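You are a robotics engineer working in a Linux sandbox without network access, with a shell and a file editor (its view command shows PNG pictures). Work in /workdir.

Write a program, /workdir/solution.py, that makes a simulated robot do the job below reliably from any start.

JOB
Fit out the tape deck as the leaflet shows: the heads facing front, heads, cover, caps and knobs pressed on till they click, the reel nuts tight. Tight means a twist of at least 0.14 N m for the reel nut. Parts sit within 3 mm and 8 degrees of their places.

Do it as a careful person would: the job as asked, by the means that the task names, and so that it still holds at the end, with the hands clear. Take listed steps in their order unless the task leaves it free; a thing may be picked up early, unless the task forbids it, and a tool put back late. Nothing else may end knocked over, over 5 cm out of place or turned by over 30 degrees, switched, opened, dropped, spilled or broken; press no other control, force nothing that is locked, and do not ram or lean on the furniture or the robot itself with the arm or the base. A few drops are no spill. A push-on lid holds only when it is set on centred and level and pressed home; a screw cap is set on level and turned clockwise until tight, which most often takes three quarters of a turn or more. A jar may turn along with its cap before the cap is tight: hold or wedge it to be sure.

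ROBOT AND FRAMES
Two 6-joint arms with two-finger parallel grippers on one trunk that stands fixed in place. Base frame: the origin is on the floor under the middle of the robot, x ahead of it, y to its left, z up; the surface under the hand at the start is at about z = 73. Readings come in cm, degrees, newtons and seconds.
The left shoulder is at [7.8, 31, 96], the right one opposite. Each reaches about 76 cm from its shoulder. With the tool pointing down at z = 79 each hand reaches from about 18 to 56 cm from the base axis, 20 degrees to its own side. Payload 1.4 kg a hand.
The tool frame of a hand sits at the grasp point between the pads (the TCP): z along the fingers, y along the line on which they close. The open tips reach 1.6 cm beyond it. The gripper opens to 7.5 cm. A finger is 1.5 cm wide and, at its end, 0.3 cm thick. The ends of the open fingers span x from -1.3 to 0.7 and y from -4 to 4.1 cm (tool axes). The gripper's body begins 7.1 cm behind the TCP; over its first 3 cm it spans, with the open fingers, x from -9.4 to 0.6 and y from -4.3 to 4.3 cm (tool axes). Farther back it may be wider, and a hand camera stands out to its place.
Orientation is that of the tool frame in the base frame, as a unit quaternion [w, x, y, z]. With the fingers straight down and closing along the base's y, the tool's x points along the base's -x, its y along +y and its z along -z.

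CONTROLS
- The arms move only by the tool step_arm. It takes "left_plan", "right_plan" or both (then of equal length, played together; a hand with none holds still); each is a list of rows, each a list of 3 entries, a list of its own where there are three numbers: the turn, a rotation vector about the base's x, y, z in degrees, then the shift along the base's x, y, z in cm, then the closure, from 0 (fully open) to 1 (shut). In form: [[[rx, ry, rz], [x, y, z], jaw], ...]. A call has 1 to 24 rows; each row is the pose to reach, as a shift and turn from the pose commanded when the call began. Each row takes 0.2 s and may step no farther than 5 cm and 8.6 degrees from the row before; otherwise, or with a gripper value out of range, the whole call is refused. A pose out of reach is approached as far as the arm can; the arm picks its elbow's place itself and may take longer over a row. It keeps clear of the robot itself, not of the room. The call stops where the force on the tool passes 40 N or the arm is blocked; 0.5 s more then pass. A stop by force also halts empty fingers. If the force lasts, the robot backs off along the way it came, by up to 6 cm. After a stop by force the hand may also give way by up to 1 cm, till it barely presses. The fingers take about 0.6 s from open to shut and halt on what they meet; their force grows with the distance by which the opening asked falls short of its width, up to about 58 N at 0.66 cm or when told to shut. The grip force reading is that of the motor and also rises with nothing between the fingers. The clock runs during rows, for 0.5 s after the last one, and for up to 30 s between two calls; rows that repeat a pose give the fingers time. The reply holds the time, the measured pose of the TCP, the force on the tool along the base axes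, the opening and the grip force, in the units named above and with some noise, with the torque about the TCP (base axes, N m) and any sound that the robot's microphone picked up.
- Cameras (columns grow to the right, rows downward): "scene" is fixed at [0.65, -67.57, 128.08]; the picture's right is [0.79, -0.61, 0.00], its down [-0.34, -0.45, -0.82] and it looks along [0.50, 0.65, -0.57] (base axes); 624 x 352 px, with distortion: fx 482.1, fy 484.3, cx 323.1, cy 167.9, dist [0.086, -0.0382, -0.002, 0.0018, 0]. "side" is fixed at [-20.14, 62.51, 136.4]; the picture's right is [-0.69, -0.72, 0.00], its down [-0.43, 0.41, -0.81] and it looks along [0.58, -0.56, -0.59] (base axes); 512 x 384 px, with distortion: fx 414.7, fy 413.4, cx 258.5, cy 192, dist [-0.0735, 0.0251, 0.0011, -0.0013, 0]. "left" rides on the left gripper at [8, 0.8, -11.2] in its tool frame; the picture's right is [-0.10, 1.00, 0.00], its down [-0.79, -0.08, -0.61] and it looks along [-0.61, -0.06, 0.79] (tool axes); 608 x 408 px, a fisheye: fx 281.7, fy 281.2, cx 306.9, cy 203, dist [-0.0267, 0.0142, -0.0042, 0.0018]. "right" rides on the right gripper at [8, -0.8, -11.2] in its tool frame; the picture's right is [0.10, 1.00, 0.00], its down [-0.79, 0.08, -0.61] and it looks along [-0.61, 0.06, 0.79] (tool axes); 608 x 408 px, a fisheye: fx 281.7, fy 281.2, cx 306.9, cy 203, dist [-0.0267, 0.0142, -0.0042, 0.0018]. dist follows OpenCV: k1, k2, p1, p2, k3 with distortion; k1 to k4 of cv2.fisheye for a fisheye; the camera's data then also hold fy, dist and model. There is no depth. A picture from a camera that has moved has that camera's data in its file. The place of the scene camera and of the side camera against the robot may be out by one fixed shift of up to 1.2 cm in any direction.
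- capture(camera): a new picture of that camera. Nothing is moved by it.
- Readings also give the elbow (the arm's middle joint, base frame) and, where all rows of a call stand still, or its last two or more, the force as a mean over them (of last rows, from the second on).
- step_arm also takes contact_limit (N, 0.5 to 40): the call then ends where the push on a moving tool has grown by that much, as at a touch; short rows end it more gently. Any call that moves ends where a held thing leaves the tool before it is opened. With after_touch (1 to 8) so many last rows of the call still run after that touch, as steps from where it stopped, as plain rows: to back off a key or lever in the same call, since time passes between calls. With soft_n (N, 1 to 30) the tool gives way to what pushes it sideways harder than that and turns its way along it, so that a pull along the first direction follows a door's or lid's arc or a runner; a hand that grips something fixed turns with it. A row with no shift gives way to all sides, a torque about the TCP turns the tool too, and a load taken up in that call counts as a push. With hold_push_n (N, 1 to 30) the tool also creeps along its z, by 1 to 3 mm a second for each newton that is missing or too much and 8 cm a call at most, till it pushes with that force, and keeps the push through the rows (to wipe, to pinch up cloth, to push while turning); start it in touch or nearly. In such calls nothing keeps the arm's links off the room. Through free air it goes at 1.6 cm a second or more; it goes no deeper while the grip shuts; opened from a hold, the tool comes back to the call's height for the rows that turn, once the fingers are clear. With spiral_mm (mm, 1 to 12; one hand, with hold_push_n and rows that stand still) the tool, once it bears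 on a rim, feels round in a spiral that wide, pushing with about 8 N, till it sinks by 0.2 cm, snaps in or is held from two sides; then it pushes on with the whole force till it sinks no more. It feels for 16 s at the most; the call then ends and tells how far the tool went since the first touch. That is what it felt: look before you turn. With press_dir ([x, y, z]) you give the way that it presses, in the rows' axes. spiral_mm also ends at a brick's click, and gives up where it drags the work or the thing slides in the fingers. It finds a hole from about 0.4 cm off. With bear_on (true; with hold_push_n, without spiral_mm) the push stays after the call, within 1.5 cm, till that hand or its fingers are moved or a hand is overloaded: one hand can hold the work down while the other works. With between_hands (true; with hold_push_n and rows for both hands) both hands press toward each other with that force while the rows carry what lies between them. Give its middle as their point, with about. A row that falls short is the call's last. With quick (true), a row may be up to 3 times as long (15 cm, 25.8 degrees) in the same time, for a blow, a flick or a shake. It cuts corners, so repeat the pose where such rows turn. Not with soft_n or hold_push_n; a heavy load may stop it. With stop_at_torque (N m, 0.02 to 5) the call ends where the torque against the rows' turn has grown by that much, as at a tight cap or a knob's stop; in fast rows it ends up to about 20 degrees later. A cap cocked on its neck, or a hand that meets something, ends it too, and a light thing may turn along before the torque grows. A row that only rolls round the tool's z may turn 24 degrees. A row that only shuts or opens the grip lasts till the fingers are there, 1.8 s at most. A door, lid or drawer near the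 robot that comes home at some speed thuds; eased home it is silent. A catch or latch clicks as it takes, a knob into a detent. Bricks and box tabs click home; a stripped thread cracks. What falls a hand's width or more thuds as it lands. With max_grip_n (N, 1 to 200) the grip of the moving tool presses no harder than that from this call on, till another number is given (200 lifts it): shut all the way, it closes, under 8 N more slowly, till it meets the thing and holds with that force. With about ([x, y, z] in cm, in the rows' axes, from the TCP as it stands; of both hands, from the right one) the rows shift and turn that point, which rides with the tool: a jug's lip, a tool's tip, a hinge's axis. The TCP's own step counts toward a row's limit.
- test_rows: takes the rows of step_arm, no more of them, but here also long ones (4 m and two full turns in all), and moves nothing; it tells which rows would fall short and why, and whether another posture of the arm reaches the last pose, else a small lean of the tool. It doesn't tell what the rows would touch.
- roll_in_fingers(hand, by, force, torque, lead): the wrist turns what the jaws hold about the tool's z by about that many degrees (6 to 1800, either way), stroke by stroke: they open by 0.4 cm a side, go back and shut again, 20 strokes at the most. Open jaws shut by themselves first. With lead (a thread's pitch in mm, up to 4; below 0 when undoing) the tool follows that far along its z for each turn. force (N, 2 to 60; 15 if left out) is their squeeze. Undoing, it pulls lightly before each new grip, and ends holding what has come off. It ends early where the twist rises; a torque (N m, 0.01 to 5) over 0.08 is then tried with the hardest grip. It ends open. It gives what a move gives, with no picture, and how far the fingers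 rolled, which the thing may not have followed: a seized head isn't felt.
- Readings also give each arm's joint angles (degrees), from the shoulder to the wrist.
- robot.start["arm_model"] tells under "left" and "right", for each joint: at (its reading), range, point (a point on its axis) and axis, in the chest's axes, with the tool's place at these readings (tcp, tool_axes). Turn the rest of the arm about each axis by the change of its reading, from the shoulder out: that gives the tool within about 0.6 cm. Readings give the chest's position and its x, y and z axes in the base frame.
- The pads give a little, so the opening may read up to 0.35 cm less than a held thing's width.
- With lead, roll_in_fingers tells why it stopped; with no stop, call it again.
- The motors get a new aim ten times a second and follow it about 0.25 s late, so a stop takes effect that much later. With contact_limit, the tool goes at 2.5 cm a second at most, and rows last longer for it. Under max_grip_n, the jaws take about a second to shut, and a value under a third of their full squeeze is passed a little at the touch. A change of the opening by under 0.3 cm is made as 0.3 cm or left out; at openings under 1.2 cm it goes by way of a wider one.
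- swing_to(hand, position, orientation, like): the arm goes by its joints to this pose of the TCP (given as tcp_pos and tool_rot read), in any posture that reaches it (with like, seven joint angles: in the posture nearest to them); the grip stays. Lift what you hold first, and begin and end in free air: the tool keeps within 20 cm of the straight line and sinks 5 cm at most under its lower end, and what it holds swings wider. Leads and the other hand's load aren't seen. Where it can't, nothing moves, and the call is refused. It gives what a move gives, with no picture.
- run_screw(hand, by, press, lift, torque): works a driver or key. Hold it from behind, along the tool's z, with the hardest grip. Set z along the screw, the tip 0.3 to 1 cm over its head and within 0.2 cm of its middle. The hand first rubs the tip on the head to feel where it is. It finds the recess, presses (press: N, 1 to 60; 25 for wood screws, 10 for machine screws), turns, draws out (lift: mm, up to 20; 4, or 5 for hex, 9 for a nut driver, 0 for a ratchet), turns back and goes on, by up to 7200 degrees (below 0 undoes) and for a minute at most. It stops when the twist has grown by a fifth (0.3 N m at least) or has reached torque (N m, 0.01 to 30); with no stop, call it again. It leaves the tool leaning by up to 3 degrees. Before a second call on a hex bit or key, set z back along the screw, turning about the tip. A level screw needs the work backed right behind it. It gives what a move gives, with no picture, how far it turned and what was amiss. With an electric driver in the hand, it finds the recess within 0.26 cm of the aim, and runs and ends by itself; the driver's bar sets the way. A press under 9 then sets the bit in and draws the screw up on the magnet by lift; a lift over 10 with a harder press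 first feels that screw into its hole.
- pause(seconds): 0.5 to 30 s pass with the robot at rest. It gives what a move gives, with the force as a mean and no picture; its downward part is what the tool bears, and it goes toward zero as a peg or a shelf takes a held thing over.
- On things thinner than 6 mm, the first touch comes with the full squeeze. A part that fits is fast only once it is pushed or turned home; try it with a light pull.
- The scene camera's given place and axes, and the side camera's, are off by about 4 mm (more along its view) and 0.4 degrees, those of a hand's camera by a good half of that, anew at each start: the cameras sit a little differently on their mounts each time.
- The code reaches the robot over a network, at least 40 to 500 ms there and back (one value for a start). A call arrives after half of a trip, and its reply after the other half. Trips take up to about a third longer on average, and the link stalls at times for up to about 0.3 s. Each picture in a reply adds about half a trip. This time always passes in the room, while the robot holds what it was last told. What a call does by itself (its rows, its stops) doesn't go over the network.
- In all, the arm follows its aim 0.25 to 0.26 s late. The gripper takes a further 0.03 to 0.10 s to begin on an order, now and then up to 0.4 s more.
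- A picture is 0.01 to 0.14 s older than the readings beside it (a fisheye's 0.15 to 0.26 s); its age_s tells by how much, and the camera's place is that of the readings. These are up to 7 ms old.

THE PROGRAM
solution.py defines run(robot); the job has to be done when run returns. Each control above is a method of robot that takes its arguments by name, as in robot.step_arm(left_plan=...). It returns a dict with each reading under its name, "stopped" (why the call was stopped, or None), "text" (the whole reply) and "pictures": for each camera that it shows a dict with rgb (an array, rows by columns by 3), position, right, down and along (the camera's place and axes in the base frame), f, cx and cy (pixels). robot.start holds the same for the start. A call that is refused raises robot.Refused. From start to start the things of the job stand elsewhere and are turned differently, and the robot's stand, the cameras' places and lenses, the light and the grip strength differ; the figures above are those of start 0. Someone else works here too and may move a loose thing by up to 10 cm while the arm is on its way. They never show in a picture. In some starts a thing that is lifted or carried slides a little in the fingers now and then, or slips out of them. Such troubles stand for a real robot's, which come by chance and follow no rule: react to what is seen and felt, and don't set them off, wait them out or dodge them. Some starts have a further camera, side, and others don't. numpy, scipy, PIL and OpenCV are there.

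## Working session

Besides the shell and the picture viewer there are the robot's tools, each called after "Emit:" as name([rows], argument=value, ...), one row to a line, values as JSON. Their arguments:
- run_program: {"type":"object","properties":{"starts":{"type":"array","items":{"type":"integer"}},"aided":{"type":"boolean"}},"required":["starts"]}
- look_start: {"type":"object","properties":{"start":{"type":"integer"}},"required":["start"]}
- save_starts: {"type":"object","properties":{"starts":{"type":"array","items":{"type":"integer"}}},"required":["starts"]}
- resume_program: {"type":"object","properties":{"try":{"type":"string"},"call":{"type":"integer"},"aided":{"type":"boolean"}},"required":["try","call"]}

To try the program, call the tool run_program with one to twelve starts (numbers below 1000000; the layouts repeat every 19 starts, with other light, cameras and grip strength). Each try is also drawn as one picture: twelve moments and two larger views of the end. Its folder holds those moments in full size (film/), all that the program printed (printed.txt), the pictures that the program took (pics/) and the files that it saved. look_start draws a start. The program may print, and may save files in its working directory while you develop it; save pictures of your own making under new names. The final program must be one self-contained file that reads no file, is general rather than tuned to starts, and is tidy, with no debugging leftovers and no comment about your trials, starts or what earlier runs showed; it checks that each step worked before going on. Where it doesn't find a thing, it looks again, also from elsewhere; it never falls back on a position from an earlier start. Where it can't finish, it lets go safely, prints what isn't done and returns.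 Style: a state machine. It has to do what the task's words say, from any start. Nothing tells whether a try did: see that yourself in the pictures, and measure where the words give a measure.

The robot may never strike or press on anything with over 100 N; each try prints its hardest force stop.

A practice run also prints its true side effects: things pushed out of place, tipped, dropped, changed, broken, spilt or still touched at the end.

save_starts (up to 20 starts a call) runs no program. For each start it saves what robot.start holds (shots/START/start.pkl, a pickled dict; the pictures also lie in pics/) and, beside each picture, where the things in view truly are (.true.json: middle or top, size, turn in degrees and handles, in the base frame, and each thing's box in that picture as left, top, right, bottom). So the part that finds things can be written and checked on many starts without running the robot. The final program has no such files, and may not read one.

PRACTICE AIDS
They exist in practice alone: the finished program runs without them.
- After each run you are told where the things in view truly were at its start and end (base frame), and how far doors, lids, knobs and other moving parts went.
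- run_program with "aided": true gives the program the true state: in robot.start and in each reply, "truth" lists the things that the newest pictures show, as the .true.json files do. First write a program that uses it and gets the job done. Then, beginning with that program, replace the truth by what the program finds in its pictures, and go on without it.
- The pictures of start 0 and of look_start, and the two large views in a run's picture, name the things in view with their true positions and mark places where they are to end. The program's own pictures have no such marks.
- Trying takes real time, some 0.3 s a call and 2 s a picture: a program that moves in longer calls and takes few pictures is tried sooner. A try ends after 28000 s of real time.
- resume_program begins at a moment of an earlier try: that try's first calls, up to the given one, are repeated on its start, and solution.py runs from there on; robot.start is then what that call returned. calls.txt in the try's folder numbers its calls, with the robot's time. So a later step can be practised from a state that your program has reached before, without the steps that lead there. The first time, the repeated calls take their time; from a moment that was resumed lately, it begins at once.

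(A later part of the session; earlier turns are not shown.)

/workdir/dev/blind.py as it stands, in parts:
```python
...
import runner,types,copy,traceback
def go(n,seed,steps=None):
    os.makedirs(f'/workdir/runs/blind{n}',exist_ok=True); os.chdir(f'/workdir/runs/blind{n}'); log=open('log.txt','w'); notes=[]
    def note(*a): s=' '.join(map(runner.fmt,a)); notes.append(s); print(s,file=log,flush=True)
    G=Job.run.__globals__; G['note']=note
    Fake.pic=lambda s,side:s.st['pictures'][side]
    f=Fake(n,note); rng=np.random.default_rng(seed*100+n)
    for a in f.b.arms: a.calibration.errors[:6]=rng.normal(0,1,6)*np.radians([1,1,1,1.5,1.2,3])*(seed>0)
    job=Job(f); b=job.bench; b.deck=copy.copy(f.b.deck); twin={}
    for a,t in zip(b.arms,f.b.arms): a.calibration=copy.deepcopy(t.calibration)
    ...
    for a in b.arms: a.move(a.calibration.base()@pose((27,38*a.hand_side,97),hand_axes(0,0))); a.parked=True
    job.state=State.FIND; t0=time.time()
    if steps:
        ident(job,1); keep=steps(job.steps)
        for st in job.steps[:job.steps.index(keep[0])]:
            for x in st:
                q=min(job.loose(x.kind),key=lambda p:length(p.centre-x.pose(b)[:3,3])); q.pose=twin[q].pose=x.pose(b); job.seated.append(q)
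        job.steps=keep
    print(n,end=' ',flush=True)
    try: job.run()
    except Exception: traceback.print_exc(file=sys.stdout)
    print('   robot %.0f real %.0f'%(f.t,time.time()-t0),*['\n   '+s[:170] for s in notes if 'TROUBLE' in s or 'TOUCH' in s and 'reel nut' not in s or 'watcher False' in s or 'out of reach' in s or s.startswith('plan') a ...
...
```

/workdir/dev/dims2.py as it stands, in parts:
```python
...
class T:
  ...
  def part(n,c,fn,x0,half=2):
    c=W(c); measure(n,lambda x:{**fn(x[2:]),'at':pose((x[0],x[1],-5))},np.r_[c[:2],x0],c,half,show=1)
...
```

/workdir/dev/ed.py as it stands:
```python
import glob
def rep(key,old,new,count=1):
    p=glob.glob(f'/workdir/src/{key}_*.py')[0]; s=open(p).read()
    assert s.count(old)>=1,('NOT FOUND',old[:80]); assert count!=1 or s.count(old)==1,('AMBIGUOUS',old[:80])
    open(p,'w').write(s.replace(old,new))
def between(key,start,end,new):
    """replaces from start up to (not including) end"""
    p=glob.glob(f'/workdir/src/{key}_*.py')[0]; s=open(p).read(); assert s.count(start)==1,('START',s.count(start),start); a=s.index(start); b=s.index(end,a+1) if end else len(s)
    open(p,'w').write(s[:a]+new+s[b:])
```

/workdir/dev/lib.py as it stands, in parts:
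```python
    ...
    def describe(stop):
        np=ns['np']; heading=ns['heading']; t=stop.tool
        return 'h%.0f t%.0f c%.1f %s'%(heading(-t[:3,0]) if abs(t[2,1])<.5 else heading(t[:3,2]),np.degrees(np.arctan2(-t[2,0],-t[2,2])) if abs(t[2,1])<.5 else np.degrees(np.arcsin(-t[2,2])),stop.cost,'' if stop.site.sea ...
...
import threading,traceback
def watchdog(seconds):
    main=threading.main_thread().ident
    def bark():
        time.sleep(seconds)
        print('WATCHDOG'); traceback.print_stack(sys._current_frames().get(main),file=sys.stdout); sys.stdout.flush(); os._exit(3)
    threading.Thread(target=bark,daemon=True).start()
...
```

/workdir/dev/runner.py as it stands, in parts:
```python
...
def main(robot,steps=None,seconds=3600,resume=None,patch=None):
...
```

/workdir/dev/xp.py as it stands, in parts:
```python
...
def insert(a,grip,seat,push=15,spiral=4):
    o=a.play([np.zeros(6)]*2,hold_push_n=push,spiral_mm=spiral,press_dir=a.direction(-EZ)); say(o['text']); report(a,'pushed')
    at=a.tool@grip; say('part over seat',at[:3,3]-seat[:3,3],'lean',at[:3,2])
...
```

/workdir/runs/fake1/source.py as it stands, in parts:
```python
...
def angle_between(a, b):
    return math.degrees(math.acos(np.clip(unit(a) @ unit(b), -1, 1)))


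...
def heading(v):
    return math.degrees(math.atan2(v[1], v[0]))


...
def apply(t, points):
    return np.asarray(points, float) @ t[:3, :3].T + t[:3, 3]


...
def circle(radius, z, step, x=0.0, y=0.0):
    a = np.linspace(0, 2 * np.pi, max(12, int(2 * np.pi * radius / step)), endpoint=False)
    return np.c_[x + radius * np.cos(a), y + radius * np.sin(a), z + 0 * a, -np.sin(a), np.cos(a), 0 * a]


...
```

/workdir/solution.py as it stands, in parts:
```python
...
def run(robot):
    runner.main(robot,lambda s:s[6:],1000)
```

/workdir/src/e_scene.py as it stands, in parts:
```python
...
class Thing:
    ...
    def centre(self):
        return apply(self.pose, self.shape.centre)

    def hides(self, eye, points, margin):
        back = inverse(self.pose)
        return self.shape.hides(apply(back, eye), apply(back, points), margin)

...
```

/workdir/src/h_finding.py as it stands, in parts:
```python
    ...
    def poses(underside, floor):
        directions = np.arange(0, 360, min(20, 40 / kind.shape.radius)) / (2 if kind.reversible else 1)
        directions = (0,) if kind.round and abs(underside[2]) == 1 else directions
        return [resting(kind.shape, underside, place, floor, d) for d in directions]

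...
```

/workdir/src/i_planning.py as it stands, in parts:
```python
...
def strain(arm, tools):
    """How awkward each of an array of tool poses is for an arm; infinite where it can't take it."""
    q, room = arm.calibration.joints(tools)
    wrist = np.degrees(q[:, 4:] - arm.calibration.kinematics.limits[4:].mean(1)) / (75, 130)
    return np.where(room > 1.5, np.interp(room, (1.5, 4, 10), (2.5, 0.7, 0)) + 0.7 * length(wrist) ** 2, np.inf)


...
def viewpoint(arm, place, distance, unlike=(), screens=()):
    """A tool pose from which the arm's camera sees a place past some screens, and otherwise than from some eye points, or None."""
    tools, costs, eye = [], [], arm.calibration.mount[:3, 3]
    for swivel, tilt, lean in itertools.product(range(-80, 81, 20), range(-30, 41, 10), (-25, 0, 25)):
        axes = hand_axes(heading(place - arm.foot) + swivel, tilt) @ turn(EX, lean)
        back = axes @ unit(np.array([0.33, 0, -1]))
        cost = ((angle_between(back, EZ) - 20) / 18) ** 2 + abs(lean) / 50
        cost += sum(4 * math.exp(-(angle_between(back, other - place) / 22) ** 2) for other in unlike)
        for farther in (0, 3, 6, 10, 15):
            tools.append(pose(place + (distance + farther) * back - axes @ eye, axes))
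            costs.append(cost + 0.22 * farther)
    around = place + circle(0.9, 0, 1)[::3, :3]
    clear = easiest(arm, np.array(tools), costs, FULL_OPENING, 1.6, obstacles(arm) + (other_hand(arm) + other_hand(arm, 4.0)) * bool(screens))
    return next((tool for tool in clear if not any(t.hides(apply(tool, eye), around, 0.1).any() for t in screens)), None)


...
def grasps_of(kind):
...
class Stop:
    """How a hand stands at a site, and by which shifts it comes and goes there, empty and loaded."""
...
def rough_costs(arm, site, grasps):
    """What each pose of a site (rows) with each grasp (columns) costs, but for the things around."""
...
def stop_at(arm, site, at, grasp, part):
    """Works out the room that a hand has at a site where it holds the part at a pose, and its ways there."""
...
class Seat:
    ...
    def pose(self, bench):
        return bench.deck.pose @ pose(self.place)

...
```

```bash
cd /workdir/dev && cat /tmp/b1.txt | tail -12; grep -n -B7 -A2 "TOUCH" ../runs/blind15/log.txt | grep -v "swing" | cut -c1-150 | head -60; grep -n -m1 -B22 "TROUBLE" ../runs/blind4/log.txt | cut -c1-170; grep -m3 plan ../runs/blind4/log.txt; sed -n 75,116p fake.py
```

```text
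   FAKE TOUCH right deck -0.73 
   FAKE TOUCH right deck -0.48 
   FAKE TOUCH right deck -0.22 
   FAKE TOUCH left guide roller -0.31
11 The tape deck is fitted out.
   robot 596 real 37 
   plan play head 10.30 ((left 2.61 h77 t10 c0.2 [-35.  -8.] h120 t10 c0.3 [ 14. -11.]) (right 1.97 h30 t-30 c0.5 [ 14. -11.] h180 t60 c0.1 )) 
      watcher False 
   FAKE TOUCH right deck -0.23 
   FAKE TOUCH left pinch roller -0.50 
   FAKE TOUCH left deck -0.22 
   FAKE TOUCH left record head -0.16
146-   shut 1.45 1.56 [-.00 -.00 .00]
147-== ENTER cap of the pinch roller t 173.80
149-   hover [-.00 -.00 1.5] [-.00 -.00 -.00]
150-   peck [-.00 -.00 .35] 1.15 [.00 .00 .00] 
151-== PRESS cap of the pinch roller t 179.20
152-   lowered [-.00 -.00 .20] [.00 .00 .00] 
153:FAKE TOUCH right pinch roller -0.69
154-   press 14 [.69 -.84 -1.6] [-2.2 -1.8 -.01] [.00 .00 .00] snap None
155-== RELEASE cap of the pinch roller t 182.80
--
185-   shut 1.45 1.56 [-.00 .00 -.00]
186-== ENTER cap of the right guide roller t 215.40
188-   hover [-.00 .00 1.5] [-.00 -.00 -.00]
189-   peck [-.00 -.00 .35] 1.15 [.00 .00 .00] 
190-== PRESS cap of the right guide roller t 221.00
191-   lowered [-.00 -.00 .20] [.00 .00 .00] 
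192:FAKE TOUCH right guide roller -0.17
193-   press 14 [.60 -.91 -1.6] [-2.3 -1.5 -.01] [.00 .00 .00] snap None
194-== RELEASE cap of the right guide roller t 224.60
--
215-   shut 3.08 3.18 [-.00 .00 .00]
216-== ENTER head cover t 251.40
218-   hover [.00 -.00 2.2] [-.00 -.00 -.00]
219-   peck [.00 .00 1.00] 1.80 [.00 .00 .00] 
220-== PRESS head cover t 258.20
221-   lowered [.00 .00 .20] [.00 .00 .00] 
222:FAKE TOUCH left deck -0.17
223:FAKE TOUCH left record head -0.16
224-   press 14 [-.52 -.87 .21] [-2.0 1.4 .12] [.00 .00 .00] snap None
225-== RELEASE head cover t 261.60
--
376-   lowered [-.00 .00 .78] [.00 .00 .00] 
377-== RELEASE left reel nut t 459.20
378-FAKE released reel nut True
379-== CHECK left reel nut t 461.40
380-== SPIN left reel nut t 461.40
382-   touch [.90 -.32 -.00] [.00 .00 .00]
383:FAKE TOUCH left reel nut -0.30
384-   orbited 4 [.92 .38 -.47] [.00 .00 .00]
--
413-   lowered [-.00 -.00 .78] [.00 .00 .00] 
414-== RELEASE right reel nut t 521.80
415-FAKE released reel nut True
416-== CHECK right reel nut t 524.00
417-== SPIN right reel nut t 524.00
419-   touch [1.2 -.42 -.00] [.00 .00 .00]
420:FAKE TOUCH right reel nut -0.23
421:FAKE TOUCH right reel nut -0.38
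422:FAKE TOUCH right reel nut -0.23
423:FAKE TOUCH right reel nut -0.38
424:FAKE TOUCH right reel nut -0.23
425:FAKE TOUCH right reel nut -0.38
426:FAKE TOUCH right reel nut -0.23
427:FAKE TOUCH right reel nut -0.38
428-   orbited 4 [1.2 .29 -.48] [.00 .00 .00]
430-   touch [1.2 -.42 -.01] [.00 .00 .00]
431:FAKE TOUCH right reel nut -0.23
432:FAKE TOUCH right reel nut -0.38
433:FAKE TOUCH right reel nut -0.23
434:FAKE TOUCH right reel nut -0.38
32-   watcher False
33-   start [.28 .28 1.0]
34-   swept [-.55 -.55 .30] [.00 .00 .00]
35-   righted [-.20 -.41 .20] [-1.1 .51 .01] [.00 .00 .00] 
36-   start [-.39 .24 1.0]
37-   swept [.44 -.59 .30] [.00 .00 .00]
38-   righted [-.31 -.44 .20] [-1.1 .51 .01] [.00 .00 .00] 
39-   start [.38 .24 1.0]
40-   swept [-.45 -.59 .30] [.00 .00 .00]
41-   righted [-.10 -.44 .20] [-1.1 .51 .01] [.00 .00 .00] 
42-   start [-.34 .38 1.0]
43-   swept [.49 -.45 .30] [.00 .00 .00]
44-   righted [-.26 -.31 .20] [-1.1 .51 .01] [.00 .00 .00] 
45-   start [.26 .17 1.1]
46-   swept [-.57 -.66 .30] [.00 .00 .00]
47-   righted [-.22 -.51 .20] [-1.1 .51 .01] [.00 .00 .00] 
48-   start [-.20 .35 1.0]
49-   swept [.63 -.48 .30] [.00 .00 .00]
50-   righted [-.12 -.34 .20] [-1.1 .51 .01] [.00 .00 .00] 
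51-   start [.17 .28 1.0]
52-   swept [-.66 -.55 .30] [.00 .00 .00]
53-   righted [-.31 -.41 .20] [-1.1 .51 .01] [.00 .00 .00] 
54:!! TROUBLE Trouble('the erase head would not go into its place')
plan erase head 2.90 ((left 1.96 h94 t10 c0.0 [-22. -11.] h90 t10 c0.2 ))
plan erase head 3.80 ((left 1.97 h4 t10 c0.1 [-22. -11.] h-0 t10 c0.3 ))
plan erase head 3.60 ((left 1.97 h-0 t10 c0.1 [-3. -5.] h-0 t10 c0.0 ))
    def contact(s,a):
        """how far the hand is held above its command"""
        if a.held:
            p=a.held[0]; x,o=s.seat_of(p,1.)
            if x:
                if o[2]>x.entry: s.on.pop(p,None)
                elif length(o[:2])<(.3 if p.shape is HEAD else .13): s.on[p]=x
                floor=x.entry if p not in s.on else getattr(p,'thread',THREAD_START) if p.kind is NUTS else .2*(x.clicks and not getattr(p,'snapped',0))
                if p in s.on and x.clicks and floor-o[2]>.7 and not getattr(p,'snapped',0): p.snapped=1; s.heard='snap'; floor=0
                return floor-o[2]
            sk=apply(p.pose,p.shape.skin); return (floor_heights(sk,s.b.deck)-sk[:,2]).max()
        if a.opening<.5:
            tip=apply(a.tool,LOWEST_CORNERS[0])
            for p,x in s.on.items():
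                d=tip-p.pose[:3,3]
                if length(d[:2])<p.shape.high[0] and d[2]<p.shape.high[2]:
                    if p.kind is NUTS: s.turn_nut(p,(heading(d)-getattr(p,'ang',heading(d))+180)%360-180); p.ang=heading(d)
                    return p.shape.high[2]-d[2]
        return 0
    def turn_nut(s,p,deg):
        p.thread=getattr(p,'thread',THREAD_START)+deg/360*PITCH; tight=p.thread<0; p.thread=max(0,p.thread); p.pose=pose(p.thread*EZ)@s.on[p].pose(s.b); return tight
    def step_arm(s,left_plan=None,right_plan=None,stop_at_torque=None,max_grip_n=None):
        a,plan_=(s.A['left'],left_plan) if left_plan else (s.A['right'],right_plan); c0=a.cmd; prev=np.zeros(6); s.t+=.8; text=''
        if len(plan_)>24: raise s.Refused('rows')
        R=np.array([r[0]+r[1] for r in plan_]); dR=np.diff(np.vstack([np.zeros(6),R]),axis=0)
        if length(dR[:,:3]).max()>8.6 or length(dR[:,3:]).max()>5: raise s.Refused('step too long')
        for rot,sh,jaw in plan_:
            s.t+=.2; want=moved(c0,sh,np.radians(rot)); q,room=a.calibration.kinematics.solve(want)
            if room[0]<-.3 and np.degrees(np.minimum(q[0]-a.calibration.kinematics.limits[:,0],a.calibration.kinematics.limits[:,1]-q[0])).min()<-.3 or room[0]<-9: s.log('FAKE out of reach',a.side,np.degrees(q[0])); text='out of reach'; continue
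            before=a.tool; a.cmd=a.reading=want
            if a.held and a.held[0].kind is NUTS and a.held[0] in s.on and hasattr(a.held[0],'thread'):
                if s.turn_nut(a.held[0],np.degrees(difference(a.tool,before)[5])) and stop_at_torque: return s.reply('torque')
            else:
                if a.held: a.held[0].pose=a.tool@a.held[1]
                up=max(0,s.contact(a)); a.reading=a.calibration.reading(pose(up*EZ)@a.tool) if up else want
                if a.held: a.held[0].pose=a.tool@a.held[1]
            w=(1-jaw)*7.5
            if a.held and w>a.opening+.2:
                p=a.held[0]; a.held=None
                if p in s.on: p.pose=pose(EZ*(getattr(p,'thread',THREAD_START) if p.kind is NUTS else 0))@s.on[p].pose(s.b)
                s.log('FAKE released',p.name,p in s.on)
            if not a.held:
```

```bash
cd /workdir/dev && sed -i 's/(.3 if p.shape is HEAD else .13)/(.5 if p.shape is HEAD else .13)/' fake.py && python - <<'E'
s=open('/workdir/dev/blind.py').read()
s=s.replace("    def note(*a): s=' '.join(map(runner.fmt,a)); notes.append(s);","    def note(*a):\n        s=' '.join(map(runner.fmt,a))\n        if 'TOUCH' in s and job.state.name in ('PRESS','SPIN'): return\n        notes.append(s);")
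s=s.replace("    print(n,end=' ',flush=True)","    if hook: hook(job,G)\n    print(n,end=' ',flush=True)").replace("def go(n,seed,steps=None):","def go(n,seed,steps=None,hook=None):")
open('/workdir/dev/blind.py','w').write(s)
E
cat > g8.py <<'E'
from blind import *
class Halt(BaseException): pass
def hook(job,G):
    real=G['route']
    def spy(arms,part,sites,sh):
        r=real(arms,part,sites,sh)
        if r[0] is None:
            g=grasps_of(part.kind)
            for s in sites[:2]:
                for a in arms:
                    c=rough_costs(a,s,g); print(a.side,s.seat and s.seat.name,[(g[k].width,describe(Stop(s,s.poses[0],s.poses[0]@g[k].tool,0,[],[],c[0,k])),round(stop_at(a,s,s.poses[0],g[k],part).cost,1)) for k in np.argsort(c[0])[:12] if np.isfinite(c[0,k])])
            raise Halt
        return r
    G['route']=spy
try: go(17,1,None,hook)
except Halt: pass
E
timeout 200 python g8.py; grep -n "def describe" -A6 *.py | head -12
```

```text
17 left None []
right None [(1.96, 'h49 t40 c0.5 [32.  6.]', np.float64(5.1)), (1.96, 'h49 t40 c0.5 [32.  6.]', np.float64(5.7)), (1.96, 'h49 t40 c0.5 [32.  6.]', np.float64(4.5)), (1.96, 'h49 t40 c0.5 [32.  6.]', np.float64(4.7)), (2.61, 'h139 t40 c0.7 [32.  6.]', inf), (2.61, 'h139 t40 c0.7 [32.  6.]', inf), (2.61, 'h139 t40 c0.8 [32.  6.]', inf), (2.61, 'h139 t40 c0.8 [32.  6.]', inf), (1.96, 'h49 t50 c0.8 [32.  6.]', np.float64(4.4)), (1.96, 'h49 t50 c0.8 [32.  6.]', np.float64(5.5)), (1.96, 'h49 t50 c0.8 [32.  6.]', np.float64(4.5)), (1.96, 'h49 t50 c0.8 [32.  6.]', np.float64(4.4))]
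left erase head [(1.96, 'h90 t30 c0.2 ', np.float64(0.4)), (1.96, 'h90 t30 c0.2 ', np.float64(0.2)), (1.96, 'h90 t30 c0.2 ', np.float64(0.1)), (1.96, 'h90 t40 c0.4 ', np.float64(0.4)), (1.96, 'h90 t40 c0.4 ', np.float64(0.4)), (1.96, 'h90 t40 c0.4 ', np.float64(0.1)), (1.96, 'h90 t20 c0.5 ', np.float64(0.2)), (1.96, 'h90 t20 c0.6 ', np.float64(0.4)), (1.96, 'h90 t50 c0.7 ', np.float64(0.4)), (1.96, 'h90 t50 c0.7 ', np.float64(0.4)), (1.96, 'h90 t50 c0.7 ', np.float64(0.2)), (1.96, 'h90 t30 c0.7 ', np.float64(1.1))]
right erase head [(1.96, 'h90 t40 c0.7 ', np.float64(0.2)), (1.96, 'h90 t40 c0.7 ', np.float64(0.4)), (1.96, 'h90 t50 c0.7 ', np.float64(0.4)), (1.96, 'h90 t50 c0.7 ', np.float64(0.4)), (1.96, 'h90 t50 c0.7 ', np.float64(0.2)), (1.96, 'h90 t40 c0.8 ', np.float64(0.4)), (1.96, 'h90 t60 c1.1 ', np.float64(0.4)), (1.96, 'h90 t60 c1.1 ', np.float64(0.5)), (1.96, 'h90 t60 c1.1 ', np.float64(0.4)), (1.97, 'h180 t50 c1.2 ', inf), (1.97, 'h180 t50 c1.3 ', inf), (1.97, 'h180 t50 c1.3 ', np.float64(4.6))]
lib.py:4:    def describe(stop):
lib.py-5-        np=ns['np']; heading=ns['heading']; t=stop.tool
lib.py-6-        return 'h%.0f t%.0f c%.1f %s'%(heading(-t[:3,0]) if abs(t[2,1])<.5 else heading(t[:3,2]),np.degrees(np.arctan2(-t[2,0],-t[2,2])) if abs(t[2,1])<.5 else np.degrees(np.arcsin(-t[2,2])),stop.cost,'' if stop.site.seat else stop.pose[:2,3].round(0))
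lib.py-7-    ns['describe']=describe
lib.py-8-    for f in sorted(glob.glob('/workdir/src/[a-z]_*.py')):
lib.py-9-        if upto and os.path.basename(f)[0]>upto: break
lib.py-10-        exec(compile(open(f).read(),f,'exec'),ns)
```

```bash
cd /workdir/dev && sed -n 1,45p fake.py | cut -c1-260
```

```text
"""crude offline stand-in for the robot, to catch logic errors: python dev/fake.py layout ['steps lambda']"""
import sys,os; os.environ['OMP_NUM_THREADS']=os.environ['OPENBLAS_NUM_THREADS']='1'
import t_plan as TP
from t_plan import *
cv2.setNumThreads(1)
TI=np.linalg.inv(TINTS); MATC=np.log(np.array([62,62,70.])+10)@TINTS.T
def rgb_of(t): return np.exp((np.asarray(t)+MATC)@TI.T)-10
def hit_shape(th,eye,D):
    b=inverse(th.pose); e=apply(b,eye); d=D@b[:3,:3].T+1e-9; best=np.full(len(d),np.inf); N=np.zeros((len(d),3)); sh=th.shape
    if isinstance(sh,Shape):
        for r,z0,z1,x,y in sh.drums:
            o=e-(x,y,0); a=d[:,0]**2+d[:,1]**2; bb=d[:,0]*o[0]+d[:,1]*o[1]; disc=bb*bb-a*(o[0]**2+o[1]**2-r*r); k=np.nonzero(disc>0)[0]
            s=np.sqrt(disc[k]); t0,t1=(-bb[k]-s)/a[k],(-bb[k]+s)/a[k]; u,v=(z0-e[2])/d[k,2],(z1-e[2])/d[k,2]; u,v=np.minimum(u,v),np.maximum(u,v)
            t=np.maximum(t0,u); ok=(t<np.minimum(t1,v))&(t>0)&(t<best[k]); k,t,side=k[ok],t[ok],(t0>u)[ok]; best[k]=t
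            N[k]=np.where(side[:,None],(o+d[k]*t[:,None])*(1,1,0)/r,-np.sign(d[k,2:])*EZ)
        solids=sh.solids[len(sh.drums):]
    else: solids=sh.solids
    for so in solids:
        c=so.corners.mean(0)-e; r=length(so.corners-e-c).max(); k=np.nonzero(c@c-(d@c)**2<r*r)[0]
        sl=so.normals@d[k].T; cr=-(so.normals@e+so.offsets)[:,None]/sl; en=np.where(sl<0,cr,-1); t=en.max(0); ok=(t<np.where(sl>0,cr,1e9).min(0))&(t>0)&(t<best[k])
        best[k[ok]]=t[ok]; N[k[ok]]=so.normals[en.argmax(0)[ok]]
    return best,N@b[:3,:3],e+d*np.where(np.isfinite(best),best,0)[:,None]
class Fake:
    class Refused(Exception): pass
    def __init__(s,n,log):
        s.b=scene(n); s.log=log; s.st=s.b.arms[0].robot.start; s.t=0; s.A={a.side:a for a in s.b.arms}; s.rng=np.random.default_rng(n); s.heard=None; s.dirs={}; s.last_warn=None
        s.b.parts=[p for p in s.b.parts if p.kind is not HOLDERS or True]
        for kind in HEADS:
            if not any(p.kind is kind for p in s.b.parts): s.b.parts.append(Thing(kind.name,HEAD,resting(HEAD,EX,np.array([-20.,-8,0]),0),kind))
        s.full=min([p for p in s.b.parts if p.kind is REELS],key=lambda p:p.centre[0])
        for a in s.b.arms: a.note(s.st); a.cmd=a.reading; a.held=None
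        s.start={**s.st,'pictures':{k:s.pic(k) for k in s.A}}; s.seats=[x for st in leaflet() for x in st]; s.on={}
    def pic(s,side):
        a=s.A[side]; p=dict(s.st['pictures'][side]); cam=a.tool@a.calibration.mount
        if side not in s.dirs:
            v=View(p,np.eye(4),np.eye(4),None); s.dirs[side]=v.rays(grid(np.arange(408.),np.arange(608.))[...,::-1].reshape(-1,2))
        D=s.dirs[side]@cam[:3,:3].T; e=cam[:3,3]; down=np.minimum(D[:,2],-1e-3)
        T=(TABLE_Z-e[2])/down; C=np.tile(rgb_of(FLOOR_TINTS[TABLE_Z]),(len(D),1)); P=e+D*T[:,None]; C[(P[:,1]<TABLE_Y[0])|(abs(P[:,0])>51)|(P[:,1]>40)]*=.6
        t=-e[2]/down; P=e+D*t[:,None]; m=(abs(P[:,:2])<MAT_OUTER).all(1); T[m]=t[m]; C[m]=(150,115,80); m=(abs(P[:,:2])<MAT_INNER).all(1)
        g=np.minimum(abs((P[m,0]+2.464)%4.928-2.464),abs((P[m,1]+2.406)%4.812-2.406)); C[m]=rgb_of((0,0,0))*(1+.5*np.exp(-(g/.06)**2))[:,None]
        for th in s.b.things+[Thing('hand',hand_at(x.opening,x is not a),x.tool) for x in s.b.arms]:
            c=th.centre-e; k=np.nonzero(c@c-(D@c).clip(0)**2<th.shape.radius**2)[0]
            if not len(k): continue
            t,N,L=hit_shape(th,e-.05*EZ*(th.shape is DECK),D[k]); ok=t<T[k]; k,N,L=k[ok],N[ok],L[ok]; T[k]=t[ok]
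            if not len(k): continue
```

```bash
cd /workdir/dev && python - <<'E'
s=open('/workdir/dev/fake.py').read()
s=s.replace("""        for kind in HEADS:
""","""        for p in s.b.parts:
            if p.kind is HEADS[0] and p.centre[0]>0: p.pose=pose((-22.2,-10.9,1.0))
        for kind in HEADS:
""",1)
open('/workdir/dev/fake.py','w').write(s)
E
cat > g8.py <<'E'
from blind import *
class Halt(BaseException): pass
def hook(job,G):
    real=G['viewpoint']
    def spy(arm,place,distance,unlike=(),screens=()):
        r=real(arm,place,distance,unlike,screens)
        if r is None and screens:
            print(job.seat.name,job.arm.side,describe(job.leg.end))
            oh=G['other_hand']
            ea=G['easiest']; L=[]
            def e2(*a):
                print('finite',np.isfinite(strain(arm,a[1])).sum()); L.extend(ea(*a)); return iter(L)
            G['easiest']=e2; real(arm,place,distance,unlike,screens); G['easiest']=ea
            eye=arm.calibration.mount[:3,3]; around = place + circle(0.9, 0, 1)[:, :3]
            print(len(L),[(round(heading(apply(t,eye)-place)),round(angle_between(apply(t,eye)-place,EZ)),round(screens[0].hides(apply(t,eye),around,.1).mean(),2)) for t in L[:60:3]])
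            raise Halt
        return r
    G['viewpoint']=spy; return real
for n in (7,18,12):
    real=viewpoint
    try: go(n,1,lambda s:s[:1],hook)
    except Halt: pass
    Job.run.__globals__['viewpoint']=real
E
timeout 300 python g8.py
```

```text
7 record head right h-180 t50 c0.1 
finite 244
79 [(-119, 26, np.float64(0.5)), (-149, 38, np.float64(0.33)), (-169, 38, np.float64(0.17)), (-176, 45, np.float64(0.17)), (-158, 31, np.float64(0.17)), (-170, 48, np.float64(0.17)), (-150, 48, np.float64(0.33)), (-136, 45, np.float64(0.42)), (-112, 38, np.float64(0.58)), (-138, 31, np.float64(0.42)), (-169, 38, np.float64(0.17)), (-132, 38, np.float64(0.42)), (-140, 54, np.float64(0.42)), (-161, 54, np.float64(0.17)), (-130, 48, np.float64(0.5)), (-110, 48, np.float64(0.58)), (-136, 45, np.float64(0.42)), (-105, 45, np.float64(0.58)), (-145, 45, np.float64(0.42)), (-176, 45, np.float64(0.17))]
18 play head right h180 t60 c0.1 
finite 483
24 [(-150, 24, np.float64(0.25)), (-108, 26, np.float64(0.58)), (-112, 31, np.float64(0.58)), (-180, 38, np.float64(0.25)), (-121, 38, np.float64(0.58)), (-158, 38, np.float64(0.25)), (-151, 26, np.float64(0.33)), (-128, 31, np.float64(0.5))]
12 play head right h86 t60 c0.1 
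finite 556
6 [(-158, 26, np.float64(0.83)), (-140, 24, np.float64(1.0))]
```

```bash
cd /workdir/dev && python - <<'E'
from ed import *
rep('i',"""    around = place + circle(0.9, 0, 1)[::3, :3]
""","""    around = place + circle(0.9, 0, 1)[:, :3]
""")
rep('i',"""    return next((tool for tool in clear if not any(t.hides(apply(tool, eye), around, 0.1).any() for t in screens)), None)
""","""    rated = [(sum(t.hides(apply(tool, eye), around, 0.1).mean() for t in screens) + 0.005 * k, tool)
             for k, tool in zip(range(40 if screens else 1), clear)]
    return min([*rated, (0.7, None)], key=first)[1]
""")
E
export OMP_NUM_THREADS=1 OPENBLAS_NUM_THREADS=1; (timeout 550 python blind.py s 2 17 8 10 2 > /tmp/b1.txt 2>&1 &); timeout 550 python blind.py s 2 0 9 13 5 > /tmp/b2.txt 2>&1; sleep 25; cat /tmp/b1.txt /tmp/b2.txt
```

```text
17 The tape deck is fitted out.
   robot 634 real 56 
   plan record head 27.80 ((left 2.61 h55 t50 c0.4 [-26. -11.] h-150 t-40 c5.4 [-28. -13.]) (left 2.61 h30 t10 c0.0 [-28. -13.] h120 t10 c0.0 [-27. -12.]) (left 1.97 h30 t50 
   FAKE TOUCH left play head -0.18 
   plan record head 14.10 ((left 2.61 h30 t10 c0.0 [-28. -13.] h120 t10 c0.0 [-27. -12.]) (left 1.97 h30 t50 c0.8 [-27. -12.] h180 t-40 c2.6 )) 
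   plan record head 10.40 ((left 1.97 h30 t50 c0.8 [-27. -12.] h180 t-40 c2.6 )) 
   FAKE TOUCH left deck -0.14 
   FAKE TOUCH left deck -0.25 
   FAKE TOUCH left deck -0.51 
   FAKE TOUCH left deck -0.67 
   FAKE TOUCH left deck -0.58 
   FAKE TOUCH left deck -0.46 
   FAKE TOUCH left deck -0.27 
   FAKE out of reach left [24.9 82.5 13.8 73.3 46.4 -60.8] 
   FAKE out of reach left [24.6 82.5 13.8 73.5 46.3 -61.1] 
   FAKE out of reach left [24.4 82.6 13.8 73.6 46.2 -61.5]
8 The tape deck is fitted out.
   robot 592 real 65 
   FAKE TOUCH left deck -0.15 
   plan reel 7.40 ((left 1.20 h72 t8 c0.1 [-35.   8.] h1 t4 c0.5 )) 
   plan reel 6.90 ((left 1.20 h73 t11 c0.1 [35.  8.] h16 t2 c0.2 ))
10 0 The record head would not go all the way down.
Not done: erase head, record head, play head, capstan sleeve, pinch roller, left guide roller, right guide roller, cap of the pinch roller, cap of the left guide roller, cap of the right guide roller, head cover, knob 1, knob 2, knob 3, left reel table, right reel table, full reel, empty reel, left reel nut, right reel nut. 
   robot 110 real 12 
   plan record head 12.00 ((left 2.61 h145 t0 c1.1 [-25.  -9.] h120 t0 c0.0 [14. -9.]) (right 1.97 h-150 t-40 c0.0 [14. -9.] h180 t50 c0.1 )) 
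   FAKE TOUCH right deck -0.27 
   FAKE TOUCH right record head -0.74 
   FAKE TOUCH right record head -0.78 
   FAKE TOUCH right deck -0.27 
   FAKE TOUCH right record head -0.74 
   FAKE TOUCH right record head -0.54 
   FAKE TOUCH right record head -0.77 
   FAKE TOUCH right deck -0.14 
   FAKE TOUCH right record head -0.77 
   FAKE TOUCH right deck -0.28 
   FAKE TOUCH right record head -0.77 
   FAKE TOUCH right record head -0.69 
   FAKE TOUCH right record head -0.78
9 The tape deck is fitted out.
   robot 601 real 50 
   plan erase head 16.60 ((left 1.97 h6 t40 c0.5 [-26. -11.] h120 t40 c0.1 [-14.   1.]) (left 2.61 h30 t40 c0.0 [-14.   1.] h90 t40 c0.0 [-13.   2.]) (left 1.97 h180 t-40 c0 
   plan erase head 11.40 ((left 2.61 h30 t40 c0.0 [-14.   1.] h90 t40 c0.0 [-13.   2.]) (left 1.97 h180 t-40 c0.0 [-13.   2.] h-0 t50 c0.1 )) 
   plan erase head 6.80 ((left 1.97 h180 t-40 c0.0 [-13.   2.] h-0 t50 c0.1 )) 
   FAKE TOUCH left deck -0.26 
   FAKE TOUCH left deck -0.24
13 The record head would not go all the way down.
Not done: erase head, record head, play head, capstan sleeve, pinch roller, left guide roller, right guide roller, cap of the pinch roller, cap of the left guide roller, cap of the right guide roller, head cover, knob 1, knob 2, knob 3, left reel table, right reel table, full reel, empty reel, left reel nut, right reel nut. 
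   robot 113 real 12 
   plan record head 11.00 ((left 2.61 h137 t0 c0.8 [-26. -12.] h120 t0 c0.0 [ 14. -11.]) (right 1.97 h30 t-40 c0.0 [ 14. -11.] h180 t50 c0.1 )) 
   FAKE TOUCH right deck -0.26 
   FAKE TOUCH right record head -0.74 
   FAKE TOUCH right record head -0.76 
   FAKE TOUCH right deck -0.30 
   FAKE TOUCH right record head -0.76 
   FAKE TOUCH right record head -0.57 
   FAKE TOUCH right record head -0.76 
   FAKE TOUCH right deck -0.17 
   FAKE TOUCH right record head -0.75 
   FAKE TOUCH right deck -0.32 
   FAKE TOUCH right record head -0.75 
   FAKE TOUCH right record head -0.66 
   FAKE TOUCH right record head -0.79
5 The tape deck is fitted out.
   robot 558 real 47
```

```bash
cd /workdir && pkill -f blind.py; python - <<'E'
s=open('/workdir/dev/lib.py').read(); print(s[s.index('def watchdog'):][:600])
E
cat > solution.py <<'E'
import sys; sys.path.insert(0,'/workdir/dev')
import runner
def run(robot):
    runner.main(robot,None,2100,patch=lambda m:setattr(m,'MOST_SETBACKS',3))
E
```

```text
def watchdog(seconds):
    main=threading.main_thread().ident
    def bark():
        time.sleep(seconds)
        print('WATCHDOG'); traceback.print_stack(sys._current_frames().get(main),file=sys.stdout); sys.stdout.flush(); os._exit(3)
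    threading.Thread(target=bark,daemon=True).start()
class Recorder:
    """logs all calls to calls.pkl"""
    def __init__(s,robot):
        s._r=robot; s.start=robot.start; s.Refused=robot.Refused; s._f=open('calls.pkl','wb'); pickle.dump(('start',{},s._pack(robot.start)),s._f); s.n=0
    def _pack(s,o):
        import cv2
        if 'pictures' not in o: ret
```

Emit:
run_program(starts=[134,133,155,141])

```text
start 134: the program ran to its end; ended at 534 s after 388 calls; force stops 0; side effects: none; picture: runs/016_start134/film.png
truly, at the start (base frame, cm): tape deck middle [49.4, 7.7, 78.7], turned -90.0 degrees; reel table middle [59.6, 34.5, 74.7], turned 7.0 degrees; full tape reel middle [57.4, 43.2, 77.7], turned -90.0 degrees; reel table middle [44.7, -23.7, 74.7], turned 119.0 degrees; empty tape reel middle [57.4, -27.8, 77.7], turned -90.0 degrees; guide roller middle [31.6, 46.0, 73.8], turned 113.0 degrees; guide roller middle [37.2, -37.8, 73.8], turned 51.0 degrees; pinch roller middle [45.6, -15.4, 74.7], turned 78.0 degrees; capstan sleeve middle [34.6, -15.0, 75.0], turned 58.0 degrees; reel nut middle [51.9, 30.5, 74.7], turned -90.0 degrees; reel nut middle [51.9, -15.1, 74.7], turned -90.0 degrees; roller cap middle [43.6, 35.1, 74.7], turned -89.0 degrees; roller cap middle [38.7, -14.5, 74.7], turned -90.0 degrees; roller cap middle [38.7, -20.3, 74.7], turned -90.0 degrees; control knob middle [43.1, 39.9, 74.7], turned 141.0 degrees; control knob middle [44.9, 47.3, 74.7], turned -90.0 degrees
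truly, at the end (base frame, cm): tape deck middle [49.4, 7.7, 78.7], turned -90.0 degrees; reel table middle [59.7, 34.4, 74.7], turned 7.0 degrees; full tape reel middle [57.4, 43.3, 77.7], turned -93.0 degrees; reel table middle [44.7, -23.7, 74.7], turned 119.0 degrees; empty tape reel middle [57.4, -27.8, 77.7], turned -90.0 degrees; guide roller middle [44.9, 21.7, 80.1], turned 89.0 degrees; guide roller middle [44.9, -6.5, 80.1], turned 172.0 degrees; pinch roller middle [42.2, -1.7, 80.1], turned 62.0 degrees; capstan sleeve middle [44.8, -1.7, 80.4], turned 87.0 degrees; reel nut middle [51.9, 30.5, 74.7], turned -90.0 degrees; reel nut middle [51.9, -15.1, 74.7], turned -90.0 degrees; roller cap middle [44.9, 21.7, 81.7], turned -120.0 degrees; roller cap middle [42.2, -1.7, 81.7], turned -75.0 degrees; roller cap middle [44.9, -6.5, 81.7], turned -75.0 degrees; control knob middle [39.2, 12.7, 80.2], turned 111.0 degrees; control knob middle [39.2, 17.2, 80.2], turned -137.0 degrees
Not done: left reel table, right reel table, full reel, empty reel, left reel nut, right reel nut. The last trouble: the fingers did not get hold of the reel table.
real 1033 cpu 72 calls 388

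start 133: the program did not end by itself; ended at 1119 s after 736 calls; force stops 0; side effects: transport nut0 is still touched; picture: runs/016_start133/film.png
truly, at the start (base frame, cm): tape deck middle [44.4, 7.7, 78.7], turned -90.0 degrees; reel table middle [54.4, 31.2, 74.7], turned -90.0 degrees; full tape reel middle [52.4, 43.2, 77.7], turned -90.0 degrees; reel table middle [45.9, -20.8, 74.7], turned 85.0 degrees; empty tape reel middle [52.4, -27.8, 77.7], turned -90.0 degrees; guide roller middle [47.4, 35.3, 74.7], turned 56.0 degrees; guide roller middle [27.7, -22.9, 74.2], turned -114.0 degrees; pinch roller middle [53.2, -15.5, 74.7], turned 0.0 degrees; capstan sleeve middle [38.7, -16.6, 75.0], turned 85.0 degrees; reel nut middle [46.9, 30.5, 74.7], turned -90.0 degrees; reel nut middle [46.9, -15.1, 74.7], turned -90.0 degrees; roller cap middle [39.9, 35.7, 74.7], turned -90.0 degrees; roller cap middle [33.7, -14.5, 74.7], turned -90.0 degrees; roller cap middle [33.7, -20.3, 74.7], turned -90.0 degrees; control knob middle [39.9, 41.5, 74.7], turned -90.0 degrees; control knob middle [39.9, 47.3, 74.7], turned -90.0 degrees
truly, at the end (base frame, cm): tape deck middle [44.4, 7.7, 78.7], turned -90.0 degrees; reel table middle [49.4, 16.1, 80.0], turned 176.0 degrees; full tape reel middle [49.4, 16.2, 81.4], turned -140.0 degrees; reel table middle [49.4, -0.8, 80.0], turned 158.0 degrees; empty tape reel middle [49.4, -0.9, 81.4], turned -57.0 degrees; guide roller middle [39.9, 21.7, 80.1], turned -34.0 degrees; guide roller middle [39.9, -6.5, 80.1], turned 178.0 degrees; pinch roller middle [37.2, -1.7, 80.1], turned 0.0 degrees; capstan sleeve middle [39.8, -1.7, 80.4], turned 112.0 degrees; reel nut middle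 [49.4, 16.2, 83.5], turned 151.0 degrees; reel nut middle [46.9, -15.1, 74.7], turned -90.0 degrees; roller cap middle [39.9, 21.7, 81.7], turned -105.0 degrees; roller cap middle [37.2, -1.7, 81.7], turned -60.0 degrees; roller cap middle [39.9, -6.5, 81.7], turned -77.0 degrees; control knob middle [34.2, 12.7, 80.2], turned -120.0 degrees; control knob middle [34.2, 17.2, 80.2], turned -134.0 degrees
WATCHDOG
  File "<frozen runpy>", line 203, in _run_module_as_main
  File "<frozen runpy>", line 88, in _run_code
  File "solution.py", line 4, in run
    runner.main(robot,None,2100,patch=lambda m:setattr(m,'MOST_SETBACKS',3))
  File "/workdir/dev/runner.py", line 50, in main
    try: job.run()
  File "/workdir/src/j_job.py", line 62, in run
    self.state = getattr(self, self.state.value)()
  File "/workdir/dev/runner.py", line 47, in g
    return f(self,*a)
  File "/workdir/src/j_job.py", line 602, in tighten
    arm.move(*[pose(-PITCH * k * 7 / 360 * EZ) @ tool for k, tool in enumerate(arc)][1:], pace=0.6, stop_at_torque=TIGHTENING_TORQUE)
  File "/workdir/src/g_arm.py", line 95, in move
    return self.follow(path[1:], path[0], **options)
  File "/workdir/src/g_arm.py", line 77, in follow
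    reply = self.play(rows[:count], **options)
  File "/workdir/src/g_arm.py", line 68, in play
    self.note(self.robot.step_arm(**{f'{self.side}_plan': plan}, **options))
  File "/workdir/dev/lib.py", line 29, in call
    o=getattr(s._r,name)(**kw); pickle.dump((name,kw,s._pack(o)),s._f); s._f.flush(); return o
    nap()

start 155: the program did not end by itself; ended at 1264 s after 348 calls; force stops 0; side effects: none; picture: runs/016_start155/film.png
truly, at the start (base frame, cm): tape deck middle [54.4, -7.3, 78.7], turned -90.0 degrees; reel table middle [64.4, 16.2, 74.7], turned -90.0 degrees; full tape reel middle [62.4, 28.2, 77.7], turned -90.0 degrees; reel table middle [64.4, -30.8, 74.7], turned -90.0 degrees; empty tape reel middle [62.4, -42.8, 77.7], turned -90.0 degrees; guide roller middle [48.2, 37.1, 73.8], turned 94.0 degrees; guide roller middle [38.0, -16.7, 74.3], turned -112.0 degrees; pinch roller middle [48.3, -40.0, 74.7], turned -30.0 degrees; capstan sleeve middle [52.8, -34.8, 75.0], turned 83.0 degrees; reel nut middle [56.9, 15.5, 74.7], turned -90.0 degrees; reel nut middle [56.9, -30.1, 74.7], turned -90.0 degrees; roller cap middle [49.9, 20.7, 74.7], turned -90.0 degrees; roller cap middle [43.7, -29.5, 74.7], turned -90.0 degrees; roller cap middle [43.7, -35.3, 74.7], turned -90.0 degrees; control knob middle [49.9, 26.5, 74.7], turned -90.0 degrees; control knob middle [49.9, 32.3, 74.7], turned -90.0 degrees
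truly, at the end (base frame, cm): tape deck middle [54.4, -7.3, 78.7], turned -90.0 degrees; reel table middle [64.4, 16.2, 74.7], turned -90.0 degrees; full tape reel middle [62.3, 28.2, 77.7], turned -77.0 degrees; reel table middle [64.4, -30.8, 74.7], turned -90.0 degrees; empty tape reel middle [62.4, -42.8, 77.7], turned -90.0 degrees; guide roller middle [48.2, 37.1, 73.8], turned 94.0 degrees; guide roller middle [38.0, -16.7, 74.3], turned -112.0 degrees; pinch roller middle [48.3, -40.0, 74.7], turned -31.0 degrees; capstan sleeve middle [52.8, -34.8, 75.0], turned 83.0 degrees; reel nut middle [56.9, 15.5, 74.7], turned -90.0 degrees; reel nut middle [56.9, -30.1, 74.7], turned -90.0 degrees; roller cap middle [49.9, 20.7, 74.7], turned -90.0 degrees; roller cap middle [43.7, -29.5, 74.7], turned -90.0 degrees; roller cap middle [43.7, -35.3, 74.7], turned -90.0 degrees; control knob middle [49.9, 26.5, 74.7], turned -90.0 degrees; control knob middle [49.9, 32.3, 74.7], turned -90.0 degrees
WATCHDOG
  File "<frozen runpy>", line 203, in _run_module_as_main
  File "<frozen runpy>", line 88, in _run_code
  File "solution.py", line 4, in run
    runner.main(robot,None,2100,patch=lambda m:setattr(m,'MOST_SETBACKS',3))
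  File "/workdir/dev/runner.py", line 50, in main
    try: job.run()
  File "/workdir/src/j_job.py", line 62, in run
    self.state = getattr(self, self.state.value)()
  File "/workdir/dev/runner.py", line 47, in g
    return f(self,*a)
  File "/workdir/src/j_job.py", line 185, in find
    self.identify(views if self.leg or side < 0 else [])
  File "/workdir/src/j_job.py", line 201, in identify
    close = self.two_views(part.centre, 17)
  File "/workdir/src/j_job.py", line 134, in two_views
    views = self.view_of(place, distance)
  File "/workdir/src/j_job.py", line 129, in view_of
    self.travel(arm, tool)
  File "/workdir/src/j_job.py", line 91, in travel
    self.swing(arm, tool)
  File "/workdir/src/j_job.py", line 102, in swing
    arrived = arm.swing(way)
  File "/workdir/src/g_arm.py", line 108, in swing
    return self.follow(path + path[-1:], self.reading)
  File "/workdir/src/g_arm.py", line 77, in follow
    reply = self.play(rows[:count], **options)
  File "/workdir/src/g_arm.py", line 68, in play
    self.note(self.robot.step_arm(**{f'{self.side}_plan': plan}, **options))
  File "/workdir/dev/lib.py", line 29, in call
    o=getattr(s._r,name)(**kw); pickle.dump((name,kw,s._pack(o)),s._f); s._f.flush(); return o
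    nap()

start 141: the program did not end by itself; ended at 960 s after 635 calls; force stops 0; side effects: transport nut1 is still touched; picture: runs/016_start141/film.png
truly, at the start (base frame, cm): tape deck middle [38.9, 6.6, 78.7], turned 1.0 degrees; reel table middle [51.1, 28.6, 74.7], turned -130.0 degrees; full tape reel middle [47.4, 43.2, 77.7], turned -90.0 degrees; reel table middle [49.4, -15.8, 74.7], turned -90.0 degrees; empty tape reel middle [47.4, -27.8, 77.7], turned -90.0 degrees; guide roller middle [40.4, 49.7, 74.7], turned -15.0 degrees; guide roller middle [33.0, -13.6, 74.7], turned -129.0 degrees; pinch roller middle [39.3, -27.4, 74.7], turned -84.0 degrees; capstan sleeve middle [43.6, -21.6, 75.0], turned -174.0 degrees; reel nut middle [41.0, 29.0, 74.7], turned 17.0 degrees; reel nut middle [41.9, -15.1, 74.7], turned -90.0 degrees; roller cap middle [34.9, 35.7, 74.7], turned -90.0 degrees; roller cap middle [28.7, -14.5, 74.7], turned -90.0 degrees; roller cap middle [27.6, -19.5, 74.7], turned 71.0 degrees; control knob middle [34.9, 41.5, 74.7], turned -90.0 degrees; control knob middle [34.9, 47.3, 74.7], turned -90.0 degrees
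truly, at the end (base frame, cm): tape deck middle [38.9, 6.6, 78.7], turned 1.0 degrees; reel table middle [47.2, 11.8, 80.0], turned -162.0 degrees; full tape reel middle [30.3, 11.5, 81.4], turned -159.0 degrees; reel table middle [30.2, 11.5, 80.0], turned -50.0 degrees; empty tape reel middle [47.2, 11.9, 81.4], turned -142.0 degrees; guide roller middle [53.1, 2.5, 80.1], turned -15.0 degrees; guide roller middle [25.0, 1.9, 80.1], turned -97.0 degrees; pinch roller middle [48.4, -0.3, 80.1], turned -8.0 degrees; capstan sleeve middle [48.3, 2.3, 80.4], turned -158.0 degrees; reel nut middle [41.0, 29.0, 74.7], turned 17.0 degrees; reel nut middle [30.3, 11.5, 83.1], turned 123.0 degrees; roller cap middle [53.2, 2.4, 81.7], turned 151.0 degrees; roller cap middle [48.4, -0.4, 81.7], turned -73.0 degrees; roller cap middle [25.0, 1.8, 81.7], turned 116.0 degrees; control knob middle [29.6, -3.8, 80.2], turned -179.0 degrees; control knob middle [34.1, -3.7, 80.2], turned -165.0 degrees
WATCHDOG
  File "<frozen runpy>", line 203, in _run_module_as_main
  File "<frozen runpy>", line 88, in _run_code
  File "solution.py", line 4, in run
    runner.main(robot,None,2100,patch=lambda m:setattr(m,'MOST_SETBACKS',3))
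  File "/workdir/dev/runner.py", line 50, in main
    try: job.run()
  File "/workdir/src/j_job.py", line 62, in run
    self.state = getattr(self, self.state.value)()
  File "/workdir/dev/runner.py", line 47, in g
    return f(self,*a)
  File "/workdir/src/j_job.py", line 597, in tighten
    arm.open_to(0, max_grip_n=20)
  File "/workdir/src/g_arm.py", line 126, in open_to
    self.play([np.zeros(6)], **options)
  File "/workdir/src/g_arm.py", line 68, in play
    self.note(self.robot.step_arm(**{f'{self.side}_plan': plan}, **options))
  File "/workdir/dev/lib.py", line 29, in call
    o=getattr(s._r,name)(**kw); pickle.dump((name,kw,s._pack(o)),s._f); s._f.flush(); return o
    nap()
```

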